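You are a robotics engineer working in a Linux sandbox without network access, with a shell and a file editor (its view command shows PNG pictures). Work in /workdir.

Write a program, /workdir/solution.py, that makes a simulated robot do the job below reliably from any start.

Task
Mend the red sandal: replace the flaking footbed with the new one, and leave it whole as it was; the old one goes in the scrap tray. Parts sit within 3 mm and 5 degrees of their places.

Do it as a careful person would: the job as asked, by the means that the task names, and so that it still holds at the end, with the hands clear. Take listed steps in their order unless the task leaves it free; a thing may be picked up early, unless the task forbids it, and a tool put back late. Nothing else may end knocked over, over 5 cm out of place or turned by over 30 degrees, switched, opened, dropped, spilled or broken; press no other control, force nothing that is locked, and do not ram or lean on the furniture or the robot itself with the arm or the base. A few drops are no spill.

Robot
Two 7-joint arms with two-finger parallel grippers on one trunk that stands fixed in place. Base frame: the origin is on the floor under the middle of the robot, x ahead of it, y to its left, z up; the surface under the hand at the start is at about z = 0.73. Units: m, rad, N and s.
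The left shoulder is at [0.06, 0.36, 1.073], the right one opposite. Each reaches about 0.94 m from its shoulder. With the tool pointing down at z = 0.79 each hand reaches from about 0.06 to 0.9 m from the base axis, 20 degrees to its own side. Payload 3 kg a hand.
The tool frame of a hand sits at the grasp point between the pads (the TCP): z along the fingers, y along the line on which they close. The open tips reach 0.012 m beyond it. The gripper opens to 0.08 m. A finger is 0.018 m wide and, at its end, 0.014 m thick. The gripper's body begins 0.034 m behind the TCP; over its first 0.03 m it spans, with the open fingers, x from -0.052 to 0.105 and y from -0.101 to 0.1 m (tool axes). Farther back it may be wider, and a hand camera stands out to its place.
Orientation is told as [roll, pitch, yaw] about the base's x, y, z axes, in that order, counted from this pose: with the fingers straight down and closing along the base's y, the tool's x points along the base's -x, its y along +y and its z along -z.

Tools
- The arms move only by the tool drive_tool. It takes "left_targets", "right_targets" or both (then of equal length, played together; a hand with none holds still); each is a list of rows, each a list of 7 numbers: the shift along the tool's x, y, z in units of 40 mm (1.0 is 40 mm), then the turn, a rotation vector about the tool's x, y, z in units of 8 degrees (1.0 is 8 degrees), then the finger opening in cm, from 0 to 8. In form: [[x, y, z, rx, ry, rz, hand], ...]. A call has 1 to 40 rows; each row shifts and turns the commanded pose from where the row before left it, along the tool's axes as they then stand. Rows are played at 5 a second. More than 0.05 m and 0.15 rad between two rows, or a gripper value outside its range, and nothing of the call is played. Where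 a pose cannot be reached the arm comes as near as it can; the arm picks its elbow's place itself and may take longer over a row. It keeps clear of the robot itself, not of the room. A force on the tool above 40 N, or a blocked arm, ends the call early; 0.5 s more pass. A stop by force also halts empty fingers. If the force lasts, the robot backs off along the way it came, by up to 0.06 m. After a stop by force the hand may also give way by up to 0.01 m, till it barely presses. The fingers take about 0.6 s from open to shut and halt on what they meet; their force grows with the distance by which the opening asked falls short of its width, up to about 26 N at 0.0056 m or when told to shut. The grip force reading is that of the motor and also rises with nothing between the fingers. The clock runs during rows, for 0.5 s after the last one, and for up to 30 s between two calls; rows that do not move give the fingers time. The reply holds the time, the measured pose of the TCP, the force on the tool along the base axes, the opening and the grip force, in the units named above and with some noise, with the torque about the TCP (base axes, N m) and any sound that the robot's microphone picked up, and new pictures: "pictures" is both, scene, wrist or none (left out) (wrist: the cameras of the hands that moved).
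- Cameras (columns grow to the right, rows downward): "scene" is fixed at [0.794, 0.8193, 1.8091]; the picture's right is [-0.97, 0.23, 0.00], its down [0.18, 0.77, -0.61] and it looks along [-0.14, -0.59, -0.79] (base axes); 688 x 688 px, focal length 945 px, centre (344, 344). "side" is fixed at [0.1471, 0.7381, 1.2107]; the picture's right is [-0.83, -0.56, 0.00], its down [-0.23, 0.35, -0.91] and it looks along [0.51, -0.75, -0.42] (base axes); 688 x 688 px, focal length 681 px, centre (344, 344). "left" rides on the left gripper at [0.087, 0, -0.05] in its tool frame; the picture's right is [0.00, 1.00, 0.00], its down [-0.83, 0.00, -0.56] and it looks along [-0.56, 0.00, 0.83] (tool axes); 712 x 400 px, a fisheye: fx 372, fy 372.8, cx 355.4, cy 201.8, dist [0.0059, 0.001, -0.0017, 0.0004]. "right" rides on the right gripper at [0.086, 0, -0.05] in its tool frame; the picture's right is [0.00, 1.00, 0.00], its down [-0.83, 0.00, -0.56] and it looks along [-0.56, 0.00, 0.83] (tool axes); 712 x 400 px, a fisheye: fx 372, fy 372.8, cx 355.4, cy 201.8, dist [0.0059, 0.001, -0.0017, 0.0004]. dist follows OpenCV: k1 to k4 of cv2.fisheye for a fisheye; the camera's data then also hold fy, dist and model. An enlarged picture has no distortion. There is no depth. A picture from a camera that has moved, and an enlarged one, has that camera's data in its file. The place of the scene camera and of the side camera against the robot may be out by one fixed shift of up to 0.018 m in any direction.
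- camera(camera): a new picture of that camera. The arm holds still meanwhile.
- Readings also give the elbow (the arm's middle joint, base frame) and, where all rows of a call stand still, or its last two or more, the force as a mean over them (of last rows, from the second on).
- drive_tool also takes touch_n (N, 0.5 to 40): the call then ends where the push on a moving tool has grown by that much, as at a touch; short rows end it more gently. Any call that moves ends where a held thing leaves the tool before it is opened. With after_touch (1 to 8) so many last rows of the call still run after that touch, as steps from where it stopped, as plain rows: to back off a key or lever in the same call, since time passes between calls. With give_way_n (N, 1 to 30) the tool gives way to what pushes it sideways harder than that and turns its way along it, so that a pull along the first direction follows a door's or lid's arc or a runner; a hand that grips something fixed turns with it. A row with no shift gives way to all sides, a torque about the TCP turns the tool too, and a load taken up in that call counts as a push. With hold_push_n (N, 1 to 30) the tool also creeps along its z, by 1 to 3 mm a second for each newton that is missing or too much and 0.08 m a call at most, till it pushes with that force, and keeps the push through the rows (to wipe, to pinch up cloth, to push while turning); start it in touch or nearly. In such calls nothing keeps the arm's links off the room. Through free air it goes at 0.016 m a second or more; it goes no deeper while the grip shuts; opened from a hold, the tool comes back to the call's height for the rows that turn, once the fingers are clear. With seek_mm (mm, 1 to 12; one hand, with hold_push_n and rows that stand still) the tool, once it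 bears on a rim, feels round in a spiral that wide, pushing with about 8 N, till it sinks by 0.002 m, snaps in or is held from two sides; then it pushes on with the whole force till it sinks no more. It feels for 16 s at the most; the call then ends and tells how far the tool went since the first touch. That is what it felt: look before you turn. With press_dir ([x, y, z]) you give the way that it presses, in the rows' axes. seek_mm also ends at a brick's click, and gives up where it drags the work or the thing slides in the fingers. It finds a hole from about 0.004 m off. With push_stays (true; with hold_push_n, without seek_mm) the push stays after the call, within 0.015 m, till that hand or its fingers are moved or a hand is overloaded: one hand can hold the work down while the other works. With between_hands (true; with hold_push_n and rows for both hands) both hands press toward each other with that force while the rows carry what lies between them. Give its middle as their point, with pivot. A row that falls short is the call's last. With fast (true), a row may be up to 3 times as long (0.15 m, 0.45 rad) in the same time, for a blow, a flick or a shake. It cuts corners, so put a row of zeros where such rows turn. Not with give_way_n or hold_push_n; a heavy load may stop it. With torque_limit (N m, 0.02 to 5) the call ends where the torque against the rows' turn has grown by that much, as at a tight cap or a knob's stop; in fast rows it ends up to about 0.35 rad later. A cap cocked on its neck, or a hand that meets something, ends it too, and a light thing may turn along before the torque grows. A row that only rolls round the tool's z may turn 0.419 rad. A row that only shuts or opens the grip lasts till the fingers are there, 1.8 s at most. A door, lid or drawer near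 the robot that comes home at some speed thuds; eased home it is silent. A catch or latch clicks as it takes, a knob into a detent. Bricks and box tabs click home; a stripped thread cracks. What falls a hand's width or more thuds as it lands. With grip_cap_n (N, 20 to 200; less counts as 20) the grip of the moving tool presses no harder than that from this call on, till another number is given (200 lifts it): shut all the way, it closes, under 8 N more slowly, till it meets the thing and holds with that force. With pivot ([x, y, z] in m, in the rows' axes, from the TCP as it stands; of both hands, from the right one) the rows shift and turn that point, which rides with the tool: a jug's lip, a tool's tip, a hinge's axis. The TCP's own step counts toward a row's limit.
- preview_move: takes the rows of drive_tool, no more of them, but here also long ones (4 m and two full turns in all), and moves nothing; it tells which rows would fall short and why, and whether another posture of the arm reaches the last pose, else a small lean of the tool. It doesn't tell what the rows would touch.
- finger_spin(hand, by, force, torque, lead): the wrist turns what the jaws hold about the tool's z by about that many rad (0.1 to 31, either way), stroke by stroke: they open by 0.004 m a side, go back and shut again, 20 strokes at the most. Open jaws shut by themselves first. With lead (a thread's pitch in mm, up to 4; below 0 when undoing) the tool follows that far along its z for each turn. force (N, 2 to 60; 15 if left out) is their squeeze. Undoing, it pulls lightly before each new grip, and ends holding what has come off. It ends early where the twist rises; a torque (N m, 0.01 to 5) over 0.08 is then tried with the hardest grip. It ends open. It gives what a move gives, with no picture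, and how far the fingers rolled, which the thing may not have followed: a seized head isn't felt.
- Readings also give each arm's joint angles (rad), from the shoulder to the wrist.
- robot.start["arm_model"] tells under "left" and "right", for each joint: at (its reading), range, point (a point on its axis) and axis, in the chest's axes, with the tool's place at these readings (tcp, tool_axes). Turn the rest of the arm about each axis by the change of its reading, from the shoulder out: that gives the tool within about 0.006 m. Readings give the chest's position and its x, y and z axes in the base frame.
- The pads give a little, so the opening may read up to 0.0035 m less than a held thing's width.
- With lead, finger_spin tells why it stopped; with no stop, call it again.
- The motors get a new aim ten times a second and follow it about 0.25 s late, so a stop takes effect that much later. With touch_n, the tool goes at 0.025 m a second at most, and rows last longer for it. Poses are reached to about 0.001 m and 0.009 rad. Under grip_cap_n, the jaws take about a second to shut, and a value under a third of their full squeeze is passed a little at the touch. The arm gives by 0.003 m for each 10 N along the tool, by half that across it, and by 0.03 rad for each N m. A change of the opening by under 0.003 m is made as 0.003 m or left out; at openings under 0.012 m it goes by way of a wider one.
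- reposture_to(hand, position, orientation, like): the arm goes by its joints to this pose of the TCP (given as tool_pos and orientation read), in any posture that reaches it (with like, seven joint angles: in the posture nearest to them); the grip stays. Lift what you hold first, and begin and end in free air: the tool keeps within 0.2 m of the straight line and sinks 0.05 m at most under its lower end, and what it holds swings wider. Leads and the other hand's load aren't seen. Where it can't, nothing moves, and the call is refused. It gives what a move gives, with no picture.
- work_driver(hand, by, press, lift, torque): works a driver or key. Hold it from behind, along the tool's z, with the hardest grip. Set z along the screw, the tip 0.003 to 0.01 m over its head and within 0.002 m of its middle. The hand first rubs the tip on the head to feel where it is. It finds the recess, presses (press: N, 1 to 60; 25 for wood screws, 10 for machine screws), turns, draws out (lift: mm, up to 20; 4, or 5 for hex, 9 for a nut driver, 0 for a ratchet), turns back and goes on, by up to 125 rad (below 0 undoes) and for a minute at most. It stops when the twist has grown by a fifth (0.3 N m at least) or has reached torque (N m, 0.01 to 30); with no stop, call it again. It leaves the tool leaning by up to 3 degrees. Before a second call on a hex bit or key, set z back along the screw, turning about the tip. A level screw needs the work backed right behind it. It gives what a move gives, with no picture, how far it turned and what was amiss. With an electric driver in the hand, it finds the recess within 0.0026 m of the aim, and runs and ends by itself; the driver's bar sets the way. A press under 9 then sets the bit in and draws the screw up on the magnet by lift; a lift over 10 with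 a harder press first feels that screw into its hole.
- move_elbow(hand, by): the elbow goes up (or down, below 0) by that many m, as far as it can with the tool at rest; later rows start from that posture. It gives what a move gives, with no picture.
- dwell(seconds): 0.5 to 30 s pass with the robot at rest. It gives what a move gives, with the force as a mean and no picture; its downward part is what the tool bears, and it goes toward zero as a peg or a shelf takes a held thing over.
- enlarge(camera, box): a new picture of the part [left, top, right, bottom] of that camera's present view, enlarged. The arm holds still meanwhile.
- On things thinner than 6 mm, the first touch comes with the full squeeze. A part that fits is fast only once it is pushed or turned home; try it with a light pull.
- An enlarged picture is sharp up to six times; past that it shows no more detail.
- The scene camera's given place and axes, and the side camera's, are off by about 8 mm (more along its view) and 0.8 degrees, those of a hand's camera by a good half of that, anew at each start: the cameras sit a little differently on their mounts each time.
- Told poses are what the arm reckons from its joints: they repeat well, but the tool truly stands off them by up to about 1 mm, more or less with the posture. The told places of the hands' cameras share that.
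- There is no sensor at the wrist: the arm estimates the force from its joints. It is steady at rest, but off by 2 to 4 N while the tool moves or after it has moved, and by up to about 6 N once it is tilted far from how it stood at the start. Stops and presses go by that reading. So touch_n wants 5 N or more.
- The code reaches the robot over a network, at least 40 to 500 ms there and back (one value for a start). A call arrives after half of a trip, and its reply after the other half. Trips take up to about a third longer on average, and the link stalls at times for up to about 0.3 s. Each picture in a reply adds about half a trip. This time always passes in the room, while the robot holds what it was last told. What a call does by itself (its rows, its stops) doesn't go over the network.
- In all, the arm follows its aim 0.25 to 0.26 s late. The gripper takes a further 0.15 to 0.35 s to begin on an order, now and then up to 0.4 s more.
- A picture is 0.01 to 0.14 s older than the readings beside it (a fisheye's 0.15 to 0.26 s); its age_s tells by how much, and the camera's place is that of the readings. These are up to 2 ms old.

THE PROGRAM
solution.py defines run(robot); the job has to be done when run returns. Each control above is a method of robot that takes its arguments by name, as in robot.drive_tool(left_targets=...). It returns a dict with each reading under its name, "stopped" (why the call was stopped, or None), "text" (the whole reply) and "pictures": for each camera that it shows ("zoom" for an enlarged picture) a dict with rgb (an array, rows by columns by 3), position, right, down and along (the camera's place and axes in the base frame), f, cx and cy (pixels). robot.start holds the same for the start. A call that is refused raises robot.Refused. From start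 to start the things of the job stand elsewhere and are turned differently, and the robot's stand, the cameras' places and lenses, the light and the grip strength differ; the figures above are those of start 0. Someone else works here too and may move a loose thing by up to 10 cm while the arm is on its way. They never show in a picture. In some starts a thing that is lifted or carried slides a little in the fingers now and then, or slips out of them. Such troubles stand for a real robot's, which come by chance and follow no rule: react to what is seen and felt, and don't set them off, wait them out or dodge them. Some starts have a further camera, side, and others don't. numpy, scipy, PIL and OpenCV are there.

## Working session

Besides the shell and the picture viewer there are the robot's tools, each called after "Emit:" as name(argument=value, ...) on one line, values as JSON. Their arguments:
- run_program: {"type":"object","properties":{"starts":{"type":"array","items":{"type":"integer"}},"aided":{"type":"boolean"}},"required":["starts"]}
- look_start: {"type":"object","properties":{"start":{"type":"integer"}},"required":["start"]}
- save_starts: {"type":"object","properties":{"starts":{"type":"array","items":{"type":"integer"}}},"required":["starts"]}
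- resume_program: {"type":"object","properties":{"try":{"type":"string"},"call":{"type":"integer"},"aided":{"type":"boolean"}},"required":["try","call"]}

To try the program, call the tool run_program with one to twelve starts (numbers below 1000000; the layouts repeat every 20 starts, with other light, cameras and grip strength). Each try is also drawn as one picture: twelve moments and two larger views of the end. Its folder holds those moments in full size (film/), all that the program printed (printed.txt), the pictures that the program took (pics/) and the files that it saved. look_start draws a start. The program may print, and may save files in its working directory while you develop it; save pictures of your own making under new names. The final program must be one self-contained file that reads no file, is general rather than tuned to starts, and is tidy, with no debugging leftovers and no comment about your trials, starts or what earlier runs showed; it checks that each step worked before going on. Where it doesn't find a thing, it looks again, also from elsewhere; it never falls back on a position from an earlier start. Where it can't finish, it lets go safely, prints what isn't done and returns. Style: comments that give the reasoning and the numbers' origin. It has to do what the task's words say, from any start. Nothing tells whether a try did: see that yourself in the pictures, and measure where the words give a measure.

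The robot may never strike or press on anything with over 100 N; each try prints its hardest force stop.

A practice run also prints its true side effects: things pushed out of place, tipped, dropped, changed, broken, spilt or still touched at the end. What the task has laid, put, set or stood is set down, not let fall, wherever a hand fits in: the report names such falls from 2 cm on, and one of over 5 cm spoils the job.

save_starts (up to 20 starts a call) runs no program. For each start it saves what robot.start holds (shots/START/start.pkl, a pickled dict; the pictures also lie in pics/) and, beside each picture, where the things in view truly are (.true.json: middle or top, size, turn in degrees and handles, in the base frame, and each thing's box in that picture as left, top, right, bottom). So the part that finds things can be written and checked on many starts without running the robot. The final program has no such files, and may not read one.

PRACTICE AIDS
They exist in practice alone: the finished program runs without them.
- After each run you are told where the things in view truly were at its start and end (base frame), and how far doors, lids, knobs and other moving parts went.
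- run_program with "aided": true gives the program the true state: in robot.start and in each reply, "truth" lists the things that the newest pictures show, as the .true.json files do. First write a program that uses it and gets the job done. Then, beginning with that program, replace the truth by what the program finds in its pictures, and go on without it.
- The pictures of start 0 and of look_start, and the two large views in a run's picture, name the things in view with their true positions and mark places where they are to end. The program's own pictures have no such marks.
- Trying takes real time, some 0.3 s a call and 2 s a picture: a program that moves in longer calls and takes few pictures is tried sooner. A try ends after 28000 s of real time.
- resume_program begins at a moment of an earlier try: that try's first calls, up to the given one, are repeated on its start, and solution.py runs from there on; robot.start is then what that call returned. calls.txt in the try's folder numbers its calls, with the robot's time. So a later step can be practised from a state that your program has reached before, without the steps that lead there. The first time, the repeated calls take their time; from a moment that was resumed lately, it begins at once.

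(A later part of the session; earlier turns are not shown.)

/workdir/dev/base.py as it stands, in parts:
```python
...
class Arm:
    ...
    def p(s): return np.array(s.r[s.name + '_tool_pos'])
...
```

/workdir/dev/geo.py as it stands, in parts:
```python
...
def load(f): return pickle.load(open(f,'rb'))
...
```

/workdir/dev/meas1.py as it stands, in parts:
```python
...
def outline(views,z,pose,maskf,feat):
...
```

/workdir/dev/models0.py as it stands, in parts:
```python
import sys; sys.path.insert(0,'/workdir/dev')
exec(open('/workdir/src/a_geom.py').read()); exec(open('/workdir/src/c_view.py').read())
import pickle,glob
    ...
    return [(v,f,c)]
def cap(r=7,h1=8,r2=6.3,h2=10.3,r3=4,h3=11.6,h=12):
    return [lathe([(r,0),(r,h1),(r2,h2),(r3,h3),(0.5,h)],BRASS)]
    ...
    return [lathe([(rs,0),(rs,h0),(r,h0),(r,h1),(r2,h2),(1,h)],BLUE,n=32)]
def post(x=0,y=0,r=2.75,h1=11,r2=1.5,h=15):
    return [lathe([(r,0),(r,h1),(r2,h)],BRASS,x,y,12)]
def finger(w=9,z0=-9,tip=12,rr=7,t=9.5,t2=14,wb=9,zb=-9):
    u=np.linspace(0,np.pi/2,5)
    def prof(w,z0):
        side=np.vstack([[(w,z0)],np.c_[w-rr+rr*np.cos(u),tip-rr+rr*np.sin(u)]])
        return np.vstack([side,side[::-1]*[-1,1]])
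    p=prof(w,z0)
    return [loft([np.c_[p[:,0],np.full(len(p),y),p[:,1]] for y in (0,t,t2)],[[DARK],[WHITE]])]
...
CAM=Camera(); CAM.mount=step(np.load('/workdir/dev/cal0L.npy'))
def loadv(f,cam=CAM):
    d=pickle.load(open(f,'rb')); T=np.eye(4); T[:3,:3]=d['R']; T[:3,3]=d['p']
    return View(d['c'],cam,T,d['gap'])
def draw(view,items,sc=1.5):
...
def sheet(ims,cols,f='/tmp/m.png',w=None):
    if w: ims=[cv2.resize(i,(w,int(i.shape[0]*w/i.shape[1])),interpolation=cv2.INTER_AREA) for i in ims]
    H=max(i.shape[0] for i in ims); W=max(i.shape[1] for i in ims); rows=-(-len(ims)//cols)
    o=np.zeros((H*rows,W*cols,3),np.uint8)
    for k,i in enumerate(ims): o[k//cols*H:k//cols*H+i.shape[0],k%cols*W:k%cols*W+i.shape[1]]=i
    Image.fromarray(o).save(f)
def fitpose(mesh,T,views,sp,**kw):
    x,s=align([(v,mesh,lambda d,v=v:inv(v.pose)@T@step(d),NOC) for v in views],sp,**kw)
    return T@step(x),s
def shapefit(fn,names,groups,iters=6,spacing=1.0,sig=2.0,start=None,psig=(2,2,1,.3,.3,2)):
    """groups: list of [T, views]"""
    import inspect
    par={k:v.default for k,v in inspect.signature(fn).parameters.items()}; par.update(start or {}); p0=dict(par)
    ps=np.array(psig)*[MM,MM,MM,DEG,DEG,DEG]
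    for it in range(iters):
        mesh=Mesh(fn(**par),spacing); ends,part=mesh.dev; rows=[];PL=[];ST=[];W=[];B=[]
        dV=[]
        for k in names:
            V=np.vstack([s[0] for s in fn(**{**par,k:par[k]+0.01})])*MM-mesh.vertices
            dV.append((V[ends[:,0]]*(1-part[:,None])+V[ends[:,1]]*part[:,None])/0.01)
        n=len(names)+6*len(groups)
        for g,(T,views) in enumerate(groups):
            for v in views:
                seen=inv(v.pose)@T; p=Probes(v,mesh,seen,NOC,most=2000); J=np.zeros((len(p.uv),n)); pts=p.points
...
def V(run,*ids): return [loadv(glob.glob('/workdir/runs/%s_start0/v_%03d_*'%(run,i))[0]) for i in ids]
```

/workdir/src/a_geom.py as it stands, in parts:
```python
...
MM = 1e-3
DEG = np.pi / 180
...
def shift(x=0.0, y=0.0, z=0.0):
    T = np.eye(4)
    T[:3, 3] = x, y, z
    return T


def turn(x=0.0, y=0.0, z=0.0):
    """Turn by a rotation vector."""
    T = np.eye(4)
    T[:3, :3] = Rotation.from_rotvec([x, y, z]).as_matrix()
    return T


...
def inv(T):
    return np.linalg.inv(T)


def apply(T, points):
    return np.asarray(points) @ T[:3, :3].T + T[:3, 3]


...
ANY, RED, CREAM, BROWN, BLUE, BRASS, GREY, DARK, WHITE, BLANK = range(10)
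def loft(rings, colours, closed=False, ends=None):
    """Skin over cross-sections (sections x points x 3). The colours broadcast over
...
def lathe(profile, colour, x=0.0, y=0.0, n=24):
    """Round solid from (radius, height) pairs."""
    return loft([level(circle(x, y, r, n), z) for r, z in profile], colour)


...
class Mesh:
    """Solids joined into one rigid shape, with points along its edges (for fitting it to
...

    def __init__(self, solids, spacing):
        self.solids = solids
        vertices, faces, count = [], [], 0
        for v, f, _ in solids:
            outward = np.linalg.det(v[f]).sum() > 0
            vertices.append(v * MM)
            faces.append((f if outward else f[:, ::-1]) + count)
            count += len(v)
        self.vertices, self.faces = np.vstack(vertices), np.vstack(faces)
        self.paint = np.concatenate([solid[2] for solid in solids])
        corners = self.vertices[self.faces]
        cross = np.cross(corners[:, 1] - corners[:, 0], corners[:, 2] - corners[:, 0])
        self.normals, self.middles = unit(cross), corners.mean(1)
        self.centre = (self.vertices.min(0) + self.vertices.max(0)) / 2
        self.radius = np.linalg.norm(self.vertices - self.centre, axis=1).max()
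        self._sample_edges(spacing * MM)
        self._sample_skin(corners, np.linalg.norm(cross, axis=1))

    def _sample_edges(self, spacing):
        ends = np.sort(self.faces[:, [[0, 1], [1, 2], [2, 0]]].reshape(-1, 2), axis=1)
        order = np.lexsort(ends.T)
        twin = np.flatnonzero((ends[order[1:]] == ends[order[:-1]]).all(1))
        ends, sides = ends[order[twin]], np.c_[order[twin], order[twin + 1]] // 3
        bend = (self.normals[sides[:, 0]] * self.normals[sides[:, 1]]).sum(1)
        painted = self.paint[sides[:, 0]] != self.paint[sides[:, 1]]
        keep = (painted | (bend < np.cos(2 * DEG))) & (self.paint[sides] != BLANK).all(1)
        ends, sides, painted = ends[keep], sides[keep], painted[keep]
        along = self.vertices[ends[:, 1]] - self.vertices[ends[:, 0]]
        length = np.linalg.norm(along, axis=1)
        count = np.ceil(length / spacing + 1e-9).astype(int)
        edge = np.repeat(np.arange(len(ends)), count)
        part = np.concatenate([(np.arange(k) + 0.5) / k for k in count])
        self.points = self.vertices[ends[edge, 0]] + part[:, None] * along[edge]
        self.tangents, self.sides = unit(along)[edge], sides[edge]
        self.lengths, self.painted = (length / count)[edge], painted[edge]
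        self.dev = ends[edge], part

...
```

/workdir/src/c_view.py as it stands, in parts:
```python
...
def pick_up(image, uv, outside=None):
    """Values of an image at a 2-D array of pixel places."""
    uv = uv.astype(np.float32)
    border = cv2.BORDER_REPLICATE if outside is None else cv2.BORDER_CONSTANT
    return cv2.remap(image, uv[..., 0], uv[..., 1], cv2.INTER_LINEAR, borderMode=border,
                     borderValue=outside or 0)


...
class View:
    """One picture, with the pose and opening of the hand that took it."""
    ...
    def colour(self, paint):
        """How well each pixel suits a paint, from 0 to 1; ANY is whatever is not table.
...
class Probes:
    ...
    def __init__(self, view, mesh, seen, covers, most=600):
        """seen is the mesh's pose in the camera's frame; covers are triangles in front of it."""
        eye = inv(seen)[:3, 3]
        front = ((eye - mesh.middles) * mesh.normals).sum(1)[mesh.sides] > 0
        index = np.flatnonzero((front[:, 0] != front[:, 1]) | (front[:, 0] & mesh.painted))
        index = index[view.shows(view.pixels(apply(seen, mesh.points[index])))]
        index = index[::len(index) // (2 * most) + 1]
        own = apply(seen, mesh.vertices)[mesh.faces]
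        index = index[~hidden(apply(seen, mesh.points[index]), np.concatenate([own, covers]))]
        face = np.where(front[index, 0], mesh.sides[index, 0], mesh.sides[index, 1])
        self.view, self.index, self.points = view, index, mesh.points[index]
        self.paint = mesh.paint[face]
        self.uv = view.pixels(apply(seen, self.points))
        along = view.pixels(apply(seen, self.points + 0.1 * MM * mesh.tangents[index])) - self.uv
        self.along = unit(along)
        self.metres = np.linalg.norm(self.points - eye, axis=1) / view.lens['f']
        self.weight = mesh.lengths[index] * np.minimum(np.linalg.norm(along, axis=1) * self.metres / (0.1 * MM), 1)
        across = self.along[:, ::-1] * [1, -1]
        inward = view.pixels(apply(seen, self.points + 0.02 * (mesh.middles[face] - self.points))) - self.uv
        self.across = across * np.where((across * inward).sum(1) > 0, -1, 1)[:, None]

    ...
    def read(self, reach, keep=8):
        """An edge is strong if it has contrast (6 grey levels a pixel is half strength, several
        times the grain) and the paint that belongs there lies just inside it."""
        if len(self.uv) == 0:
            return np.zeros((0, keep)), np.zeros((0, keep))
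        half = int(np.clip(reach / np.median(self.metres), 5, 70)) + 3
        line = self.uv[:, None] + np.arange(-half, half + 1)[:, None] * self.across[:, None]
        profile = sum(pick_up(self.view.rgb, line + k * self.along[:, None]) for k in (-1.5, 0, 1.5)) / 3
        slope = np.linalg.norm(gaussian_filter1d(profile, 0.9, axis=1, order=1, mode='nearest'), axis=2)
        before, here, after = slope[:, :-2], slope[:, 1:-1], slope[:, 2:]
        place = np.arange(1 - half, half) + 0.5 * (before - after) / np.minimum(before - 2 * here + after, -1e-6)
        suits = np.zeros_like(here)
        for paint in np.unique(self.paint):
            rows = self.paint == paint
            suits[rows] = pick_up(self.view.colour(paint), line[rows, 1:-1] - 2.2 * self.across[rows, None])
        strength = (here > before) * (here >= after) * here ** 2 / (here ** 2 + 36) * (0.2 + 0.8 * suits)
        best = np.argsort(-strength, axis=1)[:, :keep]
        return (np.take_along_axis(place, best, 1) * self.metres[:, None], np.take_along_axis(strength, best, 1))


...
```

View /tmp/m.png

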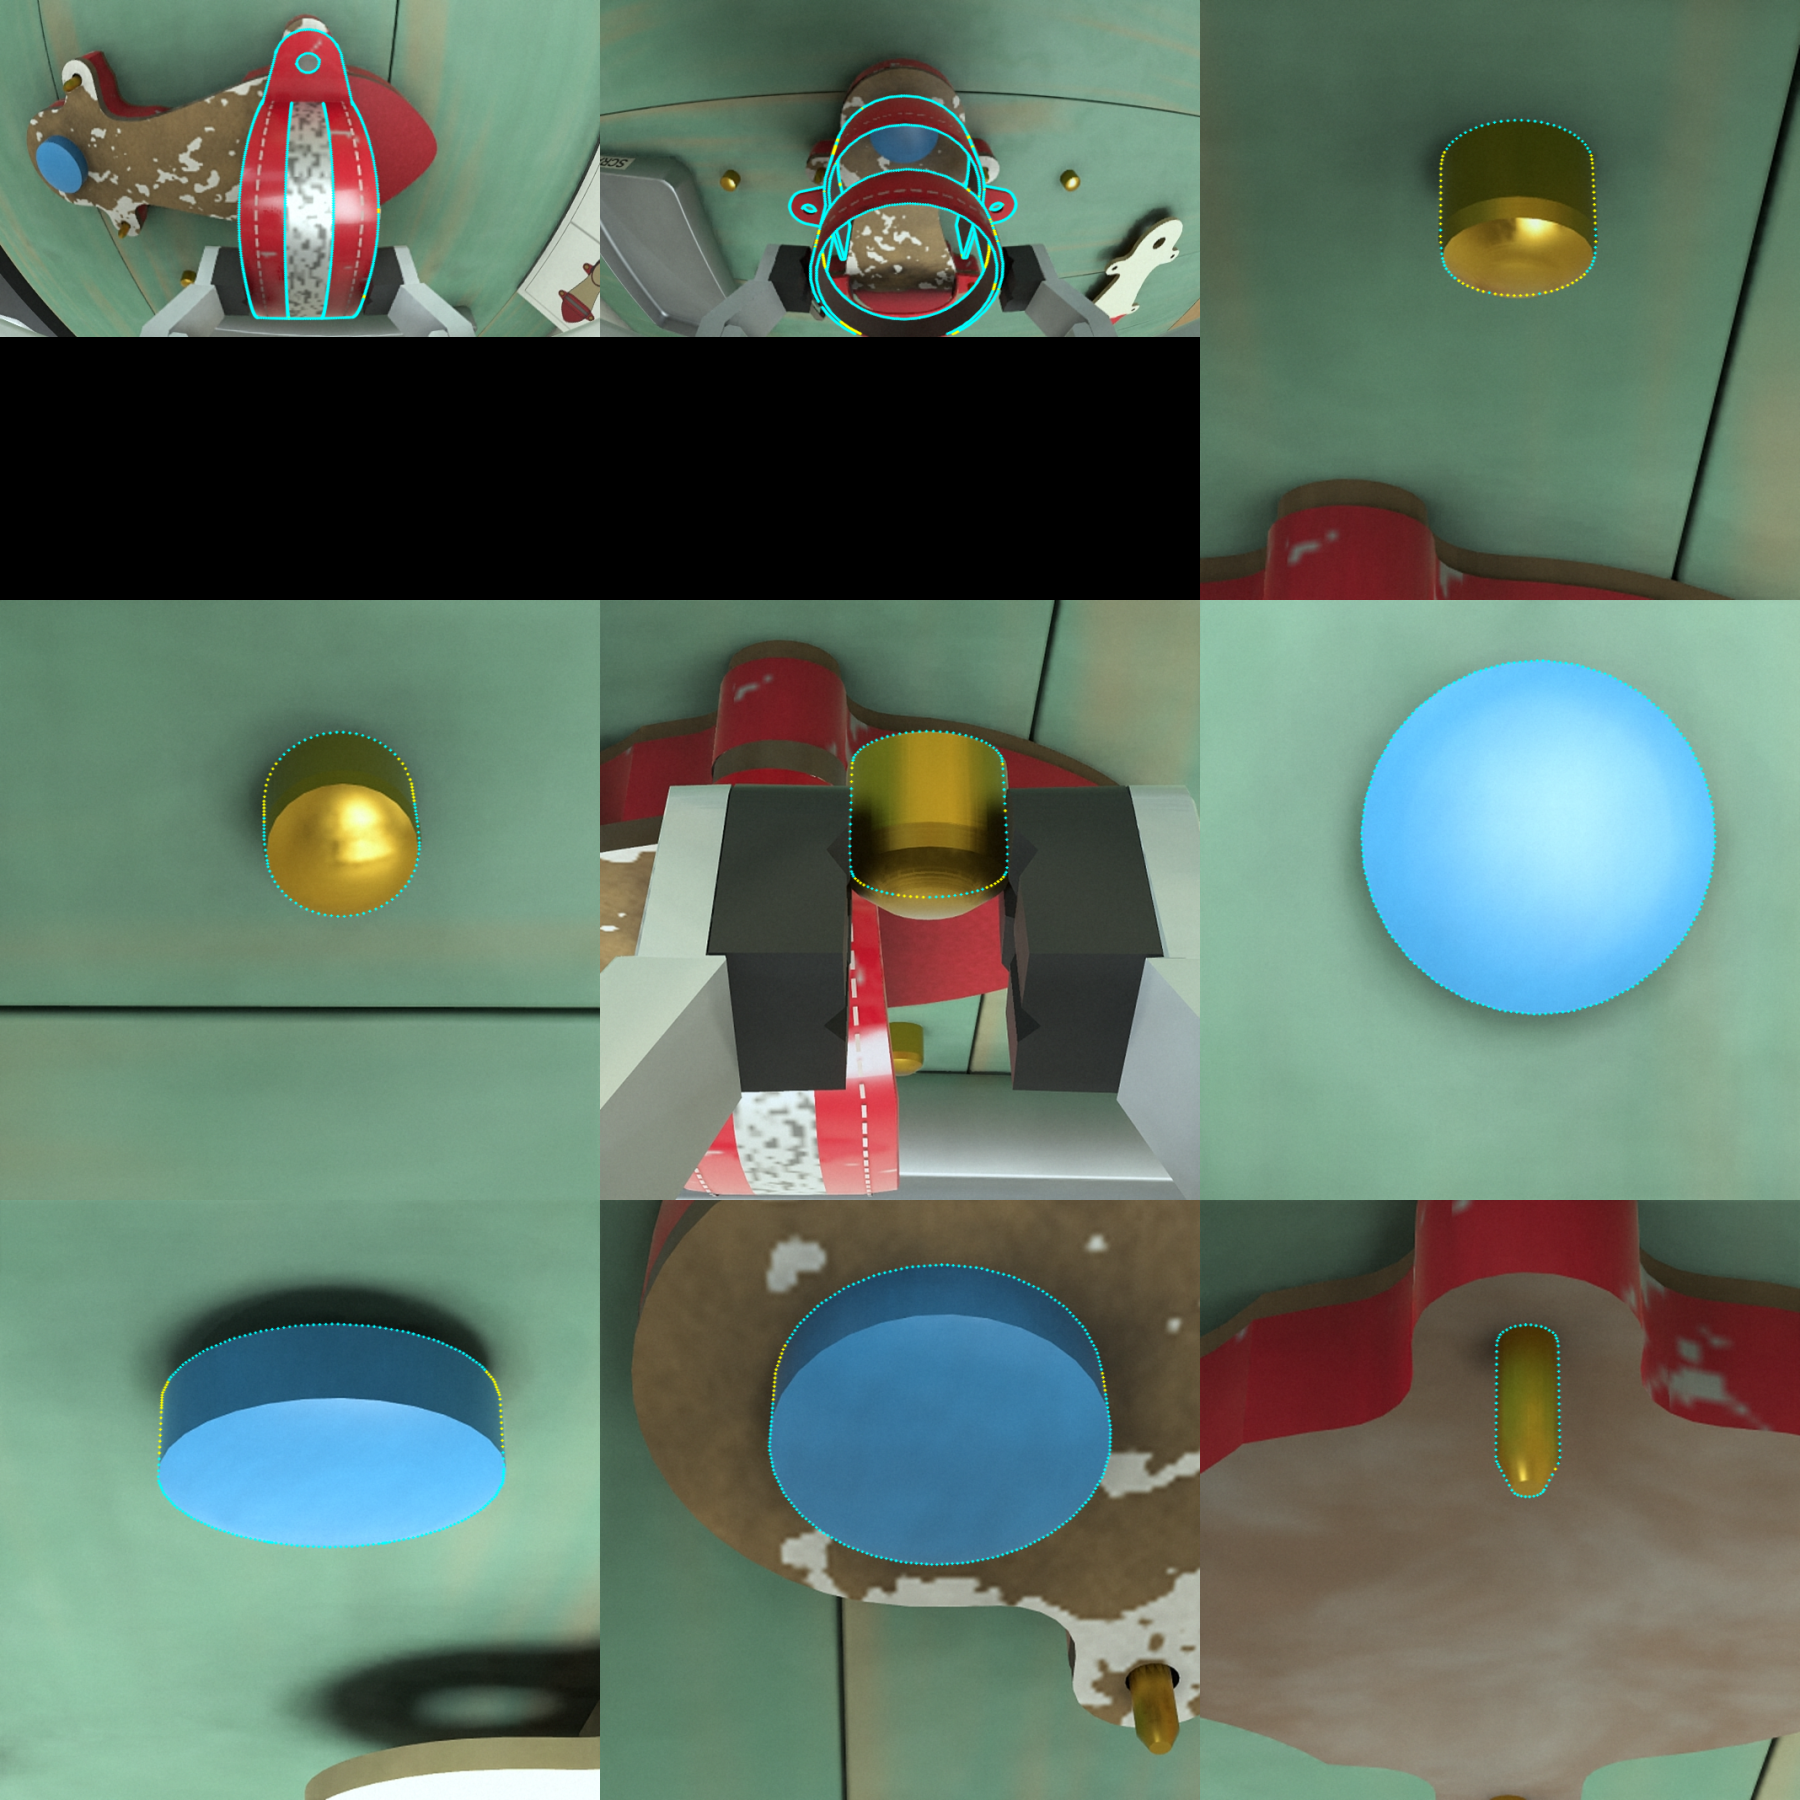

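```bash
cd /workdir; python3 - <<'EOF'
s=open('src/a_geom.py').read()
s=s.replace("def __init__(self, solids, spacing):\n        self.solids = solids","def __init__(self, solids, spacing, creases=False):\n        self.solids = solids")
s=s.replace("self._sample_edges(spacing * MM)","self._sample_edges(spacing * MM, creases)").replace("def _sample_edges(self, spacing):","def _sample_edges(self, spacing, creases):")
s=s.replace("painted = self.paint[sides[:, 0]] != self.paint[sides[:, 1]]","painted = (self.paint[sides[:, 0]] != self.paint[sides[:, 1]]) | (creases & (bend < np.cos(35 * DEG)))")
open('src/a_geom.py','w').write(s)
s=open('src/c_view.py').read()
s=s.replace("here ** 2 + 36","here ** 2 + 16").replace("6 grey levels","4 grey levels")
open('src/c_view.py','w').write(s)
s=open('dev/models0.py').read()
s=s.replace("mesh=Mesh(fn(**par),spacing)","mesh=Mesh(fn(**par),spacing,fn in (cap,pad))")
a=s.index('def cap('); b=s.index('def post')
s=s[:a]+'''def cap(r=7,h1=8,r2=6.5,h2=10,h3=11.4,h=12):
    return [lathe([(r,0),(r,h1),(r2,h2),(3.6,h3),(0.5,h)],BRASS)]
def pad(r=18,h0=5,h1=13,h2=14.5,rs=8,h=15):
    return [lathe([(rs,0),(rs,h0),(r,h0),(r,h1),(10,h2),(1,h)],BLUE,n=32)]
'''+s[b:]
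open('dev/models0.py','w').write(s)
EOF
cat > /tmp/a.py <<'EOF'
exec(open('dev/models0.py').read())
ims=[]
def show(fn,par,g,sc=1):
    m=Mesh(fn(**par),0.7,fn in (cap,pad))
    for T,vs in g: ims.extend(draw(v,[(m,T)],sc) for v in vs)
def init(fn,T,vs,sp=(.003,.003,.001,.01,.01,.03)):
    T,s=fitpose(Mesh(fn(),1.0,fn in (cap,pad)),T,vs,sp); print(round(s,2)); return [T,vs]
g=[init(cap,shift(0.5745,0.2112,0.7296),V('008',29,30))]
for i in (0,3):
    v=V('009',i); g.append(init(cap,shift(*apply(v[0].tool,[0,0,0.012]))@shift(0,0,-0.005),v,(.002,.001,.002,.03,.03,.001)))
par=shapefit(cap,'r h1 r2 h2 h3 h'.split(),g,iters=8,spacing=0.5,sig=0.5,psig=(2,2,.3,1,1,.1)); show(cap,par,g[:2])
g=[init(pad,shift(0.502,0.461,0.7294),V('008',18,19)),init(pad,shift(0.410,0.072,0.7484),V('008',15))]
par=shapefit(pad,'r h0 h1 h2 rs h'.split(),g,iters=8,spacing=0.5,psig=(2,2,.3,.3,.3,.1)); show(pad,par,g[1:])
# fingers: both fingers as groups with fixed poses
def side(v,s): return v.tool@shift(0,s*v.gap/2,0)@turn(0,0,0 if s>0 else np.pi)
vs=V('006',10,13,7)+V('009',3)+V('008',11,10)
g=[[side(v,s),[v]] for v in vs for s in (1,-1)]
import io,contextlib
o=io.StringIO()
with contextlib.redirect_stdout(o): par=shapefit(finger,'w z0 tip rr t t2'.split(),g,iters=8,spacing=0.5,psig=(.001,)*6)
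print(o.getvalue().split('\n')[0])
m=Mesh(finger(**par),0.7)
for v in vs[:5]:
    im=draw(v,[(m,side(v,s)) for s in (1,-1)],1.7); ims.append(im[-600:,im.shape[1]//2-600:im.shape[1]//2]) if v.gap>0.05 else ims.append(draw(v,[(m,side(v,s)) for s in (1,-1)],1))
    T,sup=fitpose(m,side(v,1),[v],(.002,.002,.002,1e-4,1e-4,1e-4)); T2,sup2=fitpose(m,side(v,-1),[v],(.002,.002,.002,1e-4,1e-4,1e-4))
    print(v.gap,np.round((inv(v.tool)@T)[:3,3]*1000,2),np.round((inv(v.tool)@T2)[:3,3]*1000,2),round(sup,2))
sheet(ims,3,w=600)
EOF
python3 /tmp/a.py
```

```text
0.66
0.57
0.54
support 0.63 r=6.76, h1=7.99, r2=6.63, h2=9.98, h3=10.73, h=11.40
   [574.51 211.52 730.17] [0.09 0.99 0.09]
   [574.61 208.42 787.62] [ 5.24 -0.17 -0.01]
   [460.37 198.78 787.73] [ 5.38  0.31 -0.  ]
0.82
0.84
support 0.82 r=17.96, h0=5.15, h1=13.19, h2=14.50, rs=8.00, h=15.00
   [502.   460.8  729.34] [ 0.03  0.08 -0.18]
   [410.09  72.18 748.88] [-0.07  0.05 -0.47]
support 0.25 w=11.32, z0=-8.71, tip=10.74, rr=4.20, t=8.27, t2=12.87
0.0799 [ 2.78 38.34 -2.13] [ -2.79 -41.35   2.74] 0.52
0.0799 [ 0.13 42.3   4.89] [ -2.92 -41.43   2.11] 0.52
0.0799 [-4.000e-02  4.007e+01 -1.110e+00] [ -3.94 -40.31   1.79] 0.39
0.013 [ 1.2   7.78 -1.11] [ 2.91 -5.89 -2.65] 0.6
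0.0545 [-0.82 27.64 -1.31] [ -0.95 -25.76  -1.4 ] 0.64
```

View /tmp/m.png

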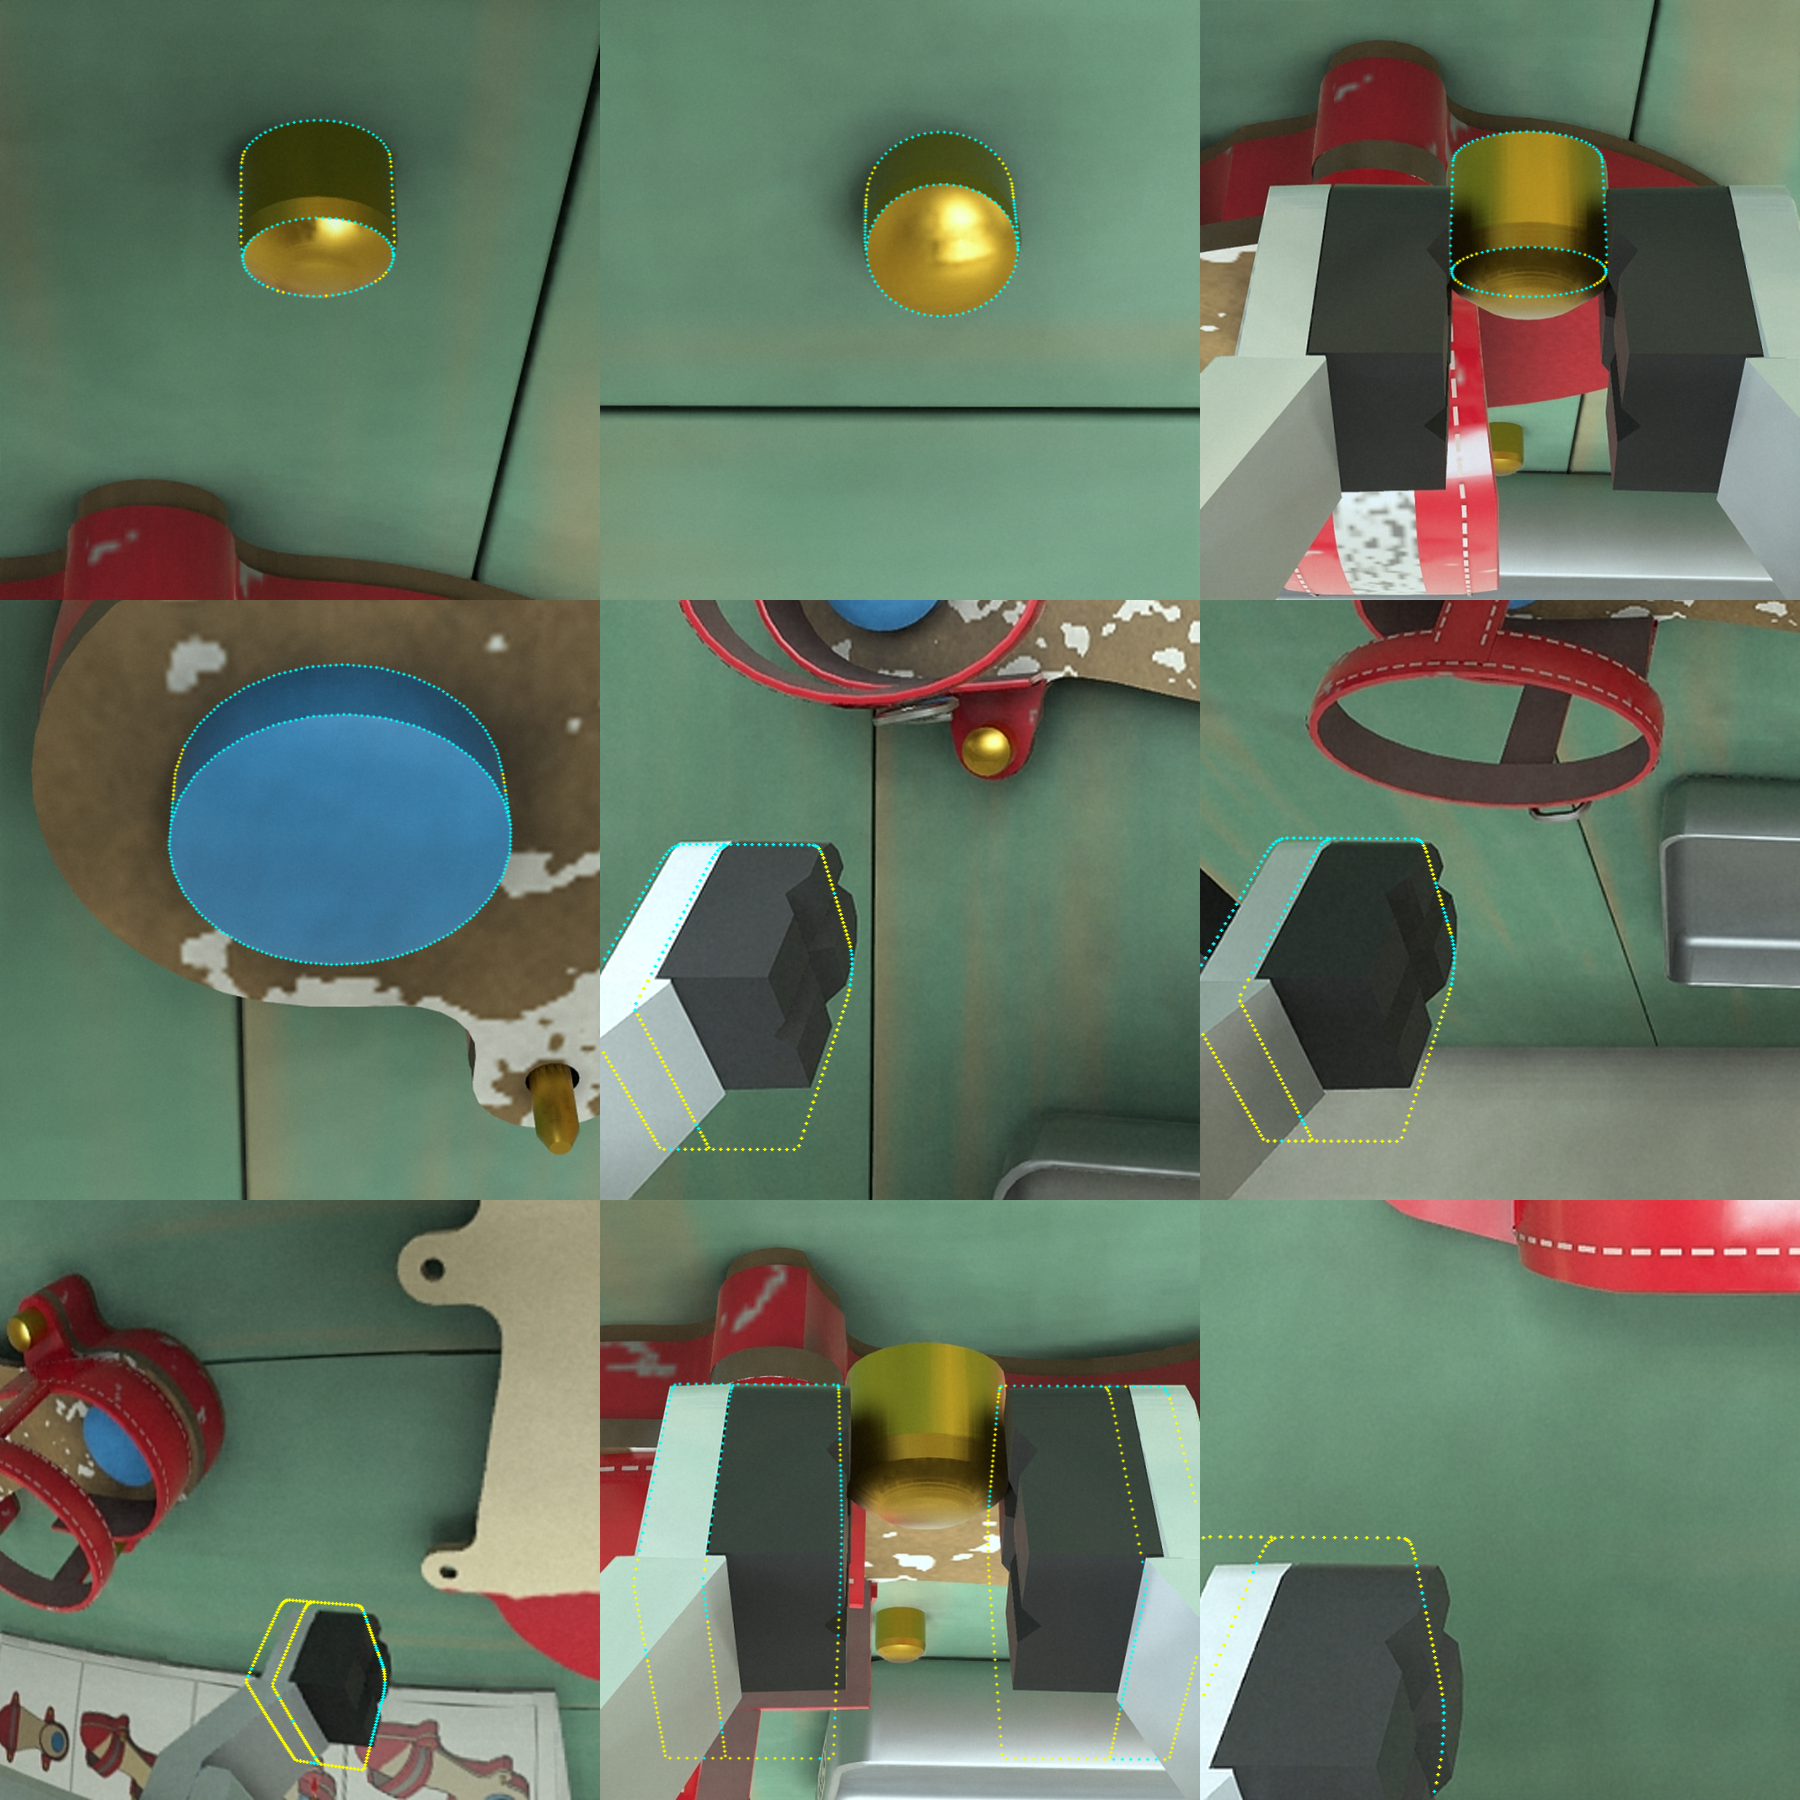

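```bash
cd /workdir; python3 - <<'EOF'
s=open('src/c_view.py').read()
s=s.replace("""        self.paint = mesh.paint[face]
""","""        self.paint, self.outline = mesh.paint[face], ~front[index].all(1)
""")
s=s.replace("""            suits[rows] = pick_up(self.view.colour(paint), line[rows, 1:-1] - 2.2 * self.across[rows, None])
        strength = (here > before) * (here >= after) * here ** 2 / (here ** 2 + 16) * (0.2 + 0.8 * suits)
""","""            painted = pick_up(self.view.colour(paint), line[rows])
            inside, outside = (np.roll(painted, k, axis=1)[:, 1:-1] for k in (2, -2))
            suits[rows] = (0.3 + 0.7 * inside) * (1 - 0.6 * outside * self.outline[rows, None])
        strength = (here > before) * (here >= after) * here ** 2 / (here ** 2 + 16) * suits
""")
s=s.replace("and the paint that belongs there lies just inside it.","and if the paint that belongs there lies just inside it but not outside.")
open('src/c_view.py','w').write(s)
s=open('dev/models0.py').read()
s=s.replace("    return View(d['c'],cam,T,d['gap'])","    v=View(d['c'],cam,T,d['gap']); v.tool=v.told@inv(HANDEYE[d['arm']]); return v")
s=s.replace("def loadv(","""def handeye(st,a):
    T=shift(*st[a+'_tool_pos']); T[:3,:3]=Rotation.from_euler('xyz',st[a+'_orientation']).as_matrix()@np.diag([-1.,1,-1])
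    return inv(T)@View(st['pictures'][a],None).told
ST0=pickle.load(open('/workdir/shots/0/start.pkl','rb')); HANDEYE={a:handeye(ST0,a) for a in ('left','right')}
def loadv(""")
s=s.replace("def finger(w=9,z0=-9,tip=12,rr=7,t=9.5,t2=14,wb=9,zb=-9)","def finger(w=9,z0=-6,tip=12,rr=7,t=9.5,t2=14,t1=8.3)")
a=s.index("    p=prof(w,z0)"); b=s.index("NOC=")
s=s[:a]+"""    p=prof(w,z0); n=len(p)
    return [loft([np.c_[p[:,0],y,p[:,1]] for y in (np.zeros(n),np.full(n,t),np.full(n,t2))],[[DARK]*n,[WHITE]*(n-1)+[BLANK]],ends=(DARK,WHITE))]
"""+s[b:]
open('dev/models0.py','w').write(s)
EOF
cat > /tmp/b.py <<'EOF'
exec(open('dev/models0.py').read())
for s in range(0,20,3):
    st=pickle.load(open(f'shots/{s}/start.pkl','rb'))
    for a in ('left','right'):
        H=handeye(st,a); print(s,a,np.round(H[:3,3]*1000,2),np.round(Rotation.from_matrix(H[:3,:3]).as_euler('xyz',degrees=True),2),st[a+'_orientation'],st['pictures'][a]['f'],st['pictures'][a]['cx'],st['pictures'][a]['cy'],st['pictures'][a]['position'])
EOF
python3 /tmp/b.py; python3 /tmp/a.py
```

```text
0 left [ 86.2   1.4 -49.5] [-3.416e+01 -4.000e-02  8.991e+01] [0.0, 0.0, 0.0] 372.0 355.4 201.8 [0.4373 0.3295 1.0948]
0 right [ 86.4   0.4 -51.6] [-3.418e+01 -5.000e-02  8.995e+01] [0.0, 0.0, 0.0] 372.0 355.4 201.8 [ 0.4572 -0.178   1.0337]
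3 left [ 87.2   -1.23 -49.6 ] [-34.17   0.    89.95] [0.0, 0.0, 0.002] 372.0 355.4 201.8 [0.4334 0.3094 1.1107]
3 right [ 85.9  -0.3 -51.5] [-3.415e+01 -6.000e-02  8.990e+01] [0.0, 0.0, 0.0] 372.0 355.4 201.8 [ 0.4657 -0.1381  1.0232]
6 left [ 84.7    0.3  -50.47] [-3.417e+01  3.000e-02  8.990e+01] [-0.002, -0.002, 0.0] 372.0 355.4 201.8 [0.561  0.2611 1.0796]
6 right [ 86.    0.3 -51.2] [-3.424e+01  3.000e-02  8.998e+01] [0.0, 0.0, 0.0] 372.0 355.4 201.8 [ 0.5274 -0.2381  1.0673]
9 left [ 87.    1.3 -50.1] [-3.422e+01  6.000e-02  9.006e+01] [0.0, 0.0, 0.0] 372.0 355.4 201.8 [0.5769 0.2048 1.0829]
9 right [ 86.8    0.1  -51.23] [-3.432e+01  9.000e-02  9.002e+01] [0.0, 0.002, 0.0] 372.0 355.4 201.8 [ 0.4951 -0.2452  1.1166]
12 left [ 86.1   -1.3  -50.17] [-3.427e+01 -2.000e-02  8.988e+01] [0.0, -0.002, 0.0] 372.0 355.4 201.8 [0.4625 0.204  1.1108]
12 right [ 85.55  -0.4  -51.21] [-3.423e+01 -3.000e-02  8.997e+01] [0.0, 0.001, 0.0] 372.0 355.4 201.8 [ 0.4812 -0.2732  1.0663]
15 left [ 87.    0.8 -50. ] [-3.424e+01  4.000e-02  9.004e+01] [0.0, 0.0, 0.0] 372.0 355.4 201.8 [0.4345 0.2899 1.0712]
15 right [ 86.8   -0.14 -51.3 ] [-3.428e+01  2.000e-02  8.998e+01] [0.002, 0.0, -0.004] 372.0 355.4 201.8 [ 0.4271 -0.1598  1.1047]
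18 left [ 86.2   -1.2  -50.03] [-3.432e+01  6.000e-02  8.997e+01] [0.0, 0.002, 0.0] 372.0 355.4 201.8 [0.4353 0.2917 1.0829]
18 right [ 83.3  -0.5 -46.6] [-3.431e+01  6.000e-02  8.999e+01] [0.0, 0.0, 0.0] 372.0 355.4 201.8 [ 0.4974 -0.176   1.1265]
0.67
0.53
0.51
support 0.50 r=6.65, h1=8.09, r2=6.06, h2=11.25, h3=11.40, h=12.00
   [574.67 211.99 729.68] [ 6.22 -0.36  0.03]
   [574.5 212.  789.6] [ 6.11 -0.5  -0.04]
   [460.35 202.43 789.82] [ 5.1  -0.41 -0.04]
0.82
0.85
support 0.82 r=17.96, h0=5.10, h1=13.14, h2=14.50, rs=8.00, h=15.00
   [502.   460.8  729.39] [ 0.03  0.07 -0.24]
   [410.09  72.2  748.94] [-0.04  0.05 -0.47]
support 0.32 w=7.16, z0=-6.45, tip=10.38, rr=-0.17, t=11.24, t2=13.09
0.0799 [-0.23 40.34  0.29] [ -0.75 -37.71   0.49] 0.53
0.0799 [3.000e-02 4.011e+01 1.600e-01] [ -0.76 -37.72   0.47] 0.46
0.0799 [-0.42 40.44  0.53] [ -1.14 -38.11   0.94] 0.56
0.013 [ 0.06  7.81 -0.13] [ 4.34 -4.98 -3.84] 0.4
0.0545 [-0.28 28.07  0.32] [ -3.21 -25.85   2.7 ] 0.58
```

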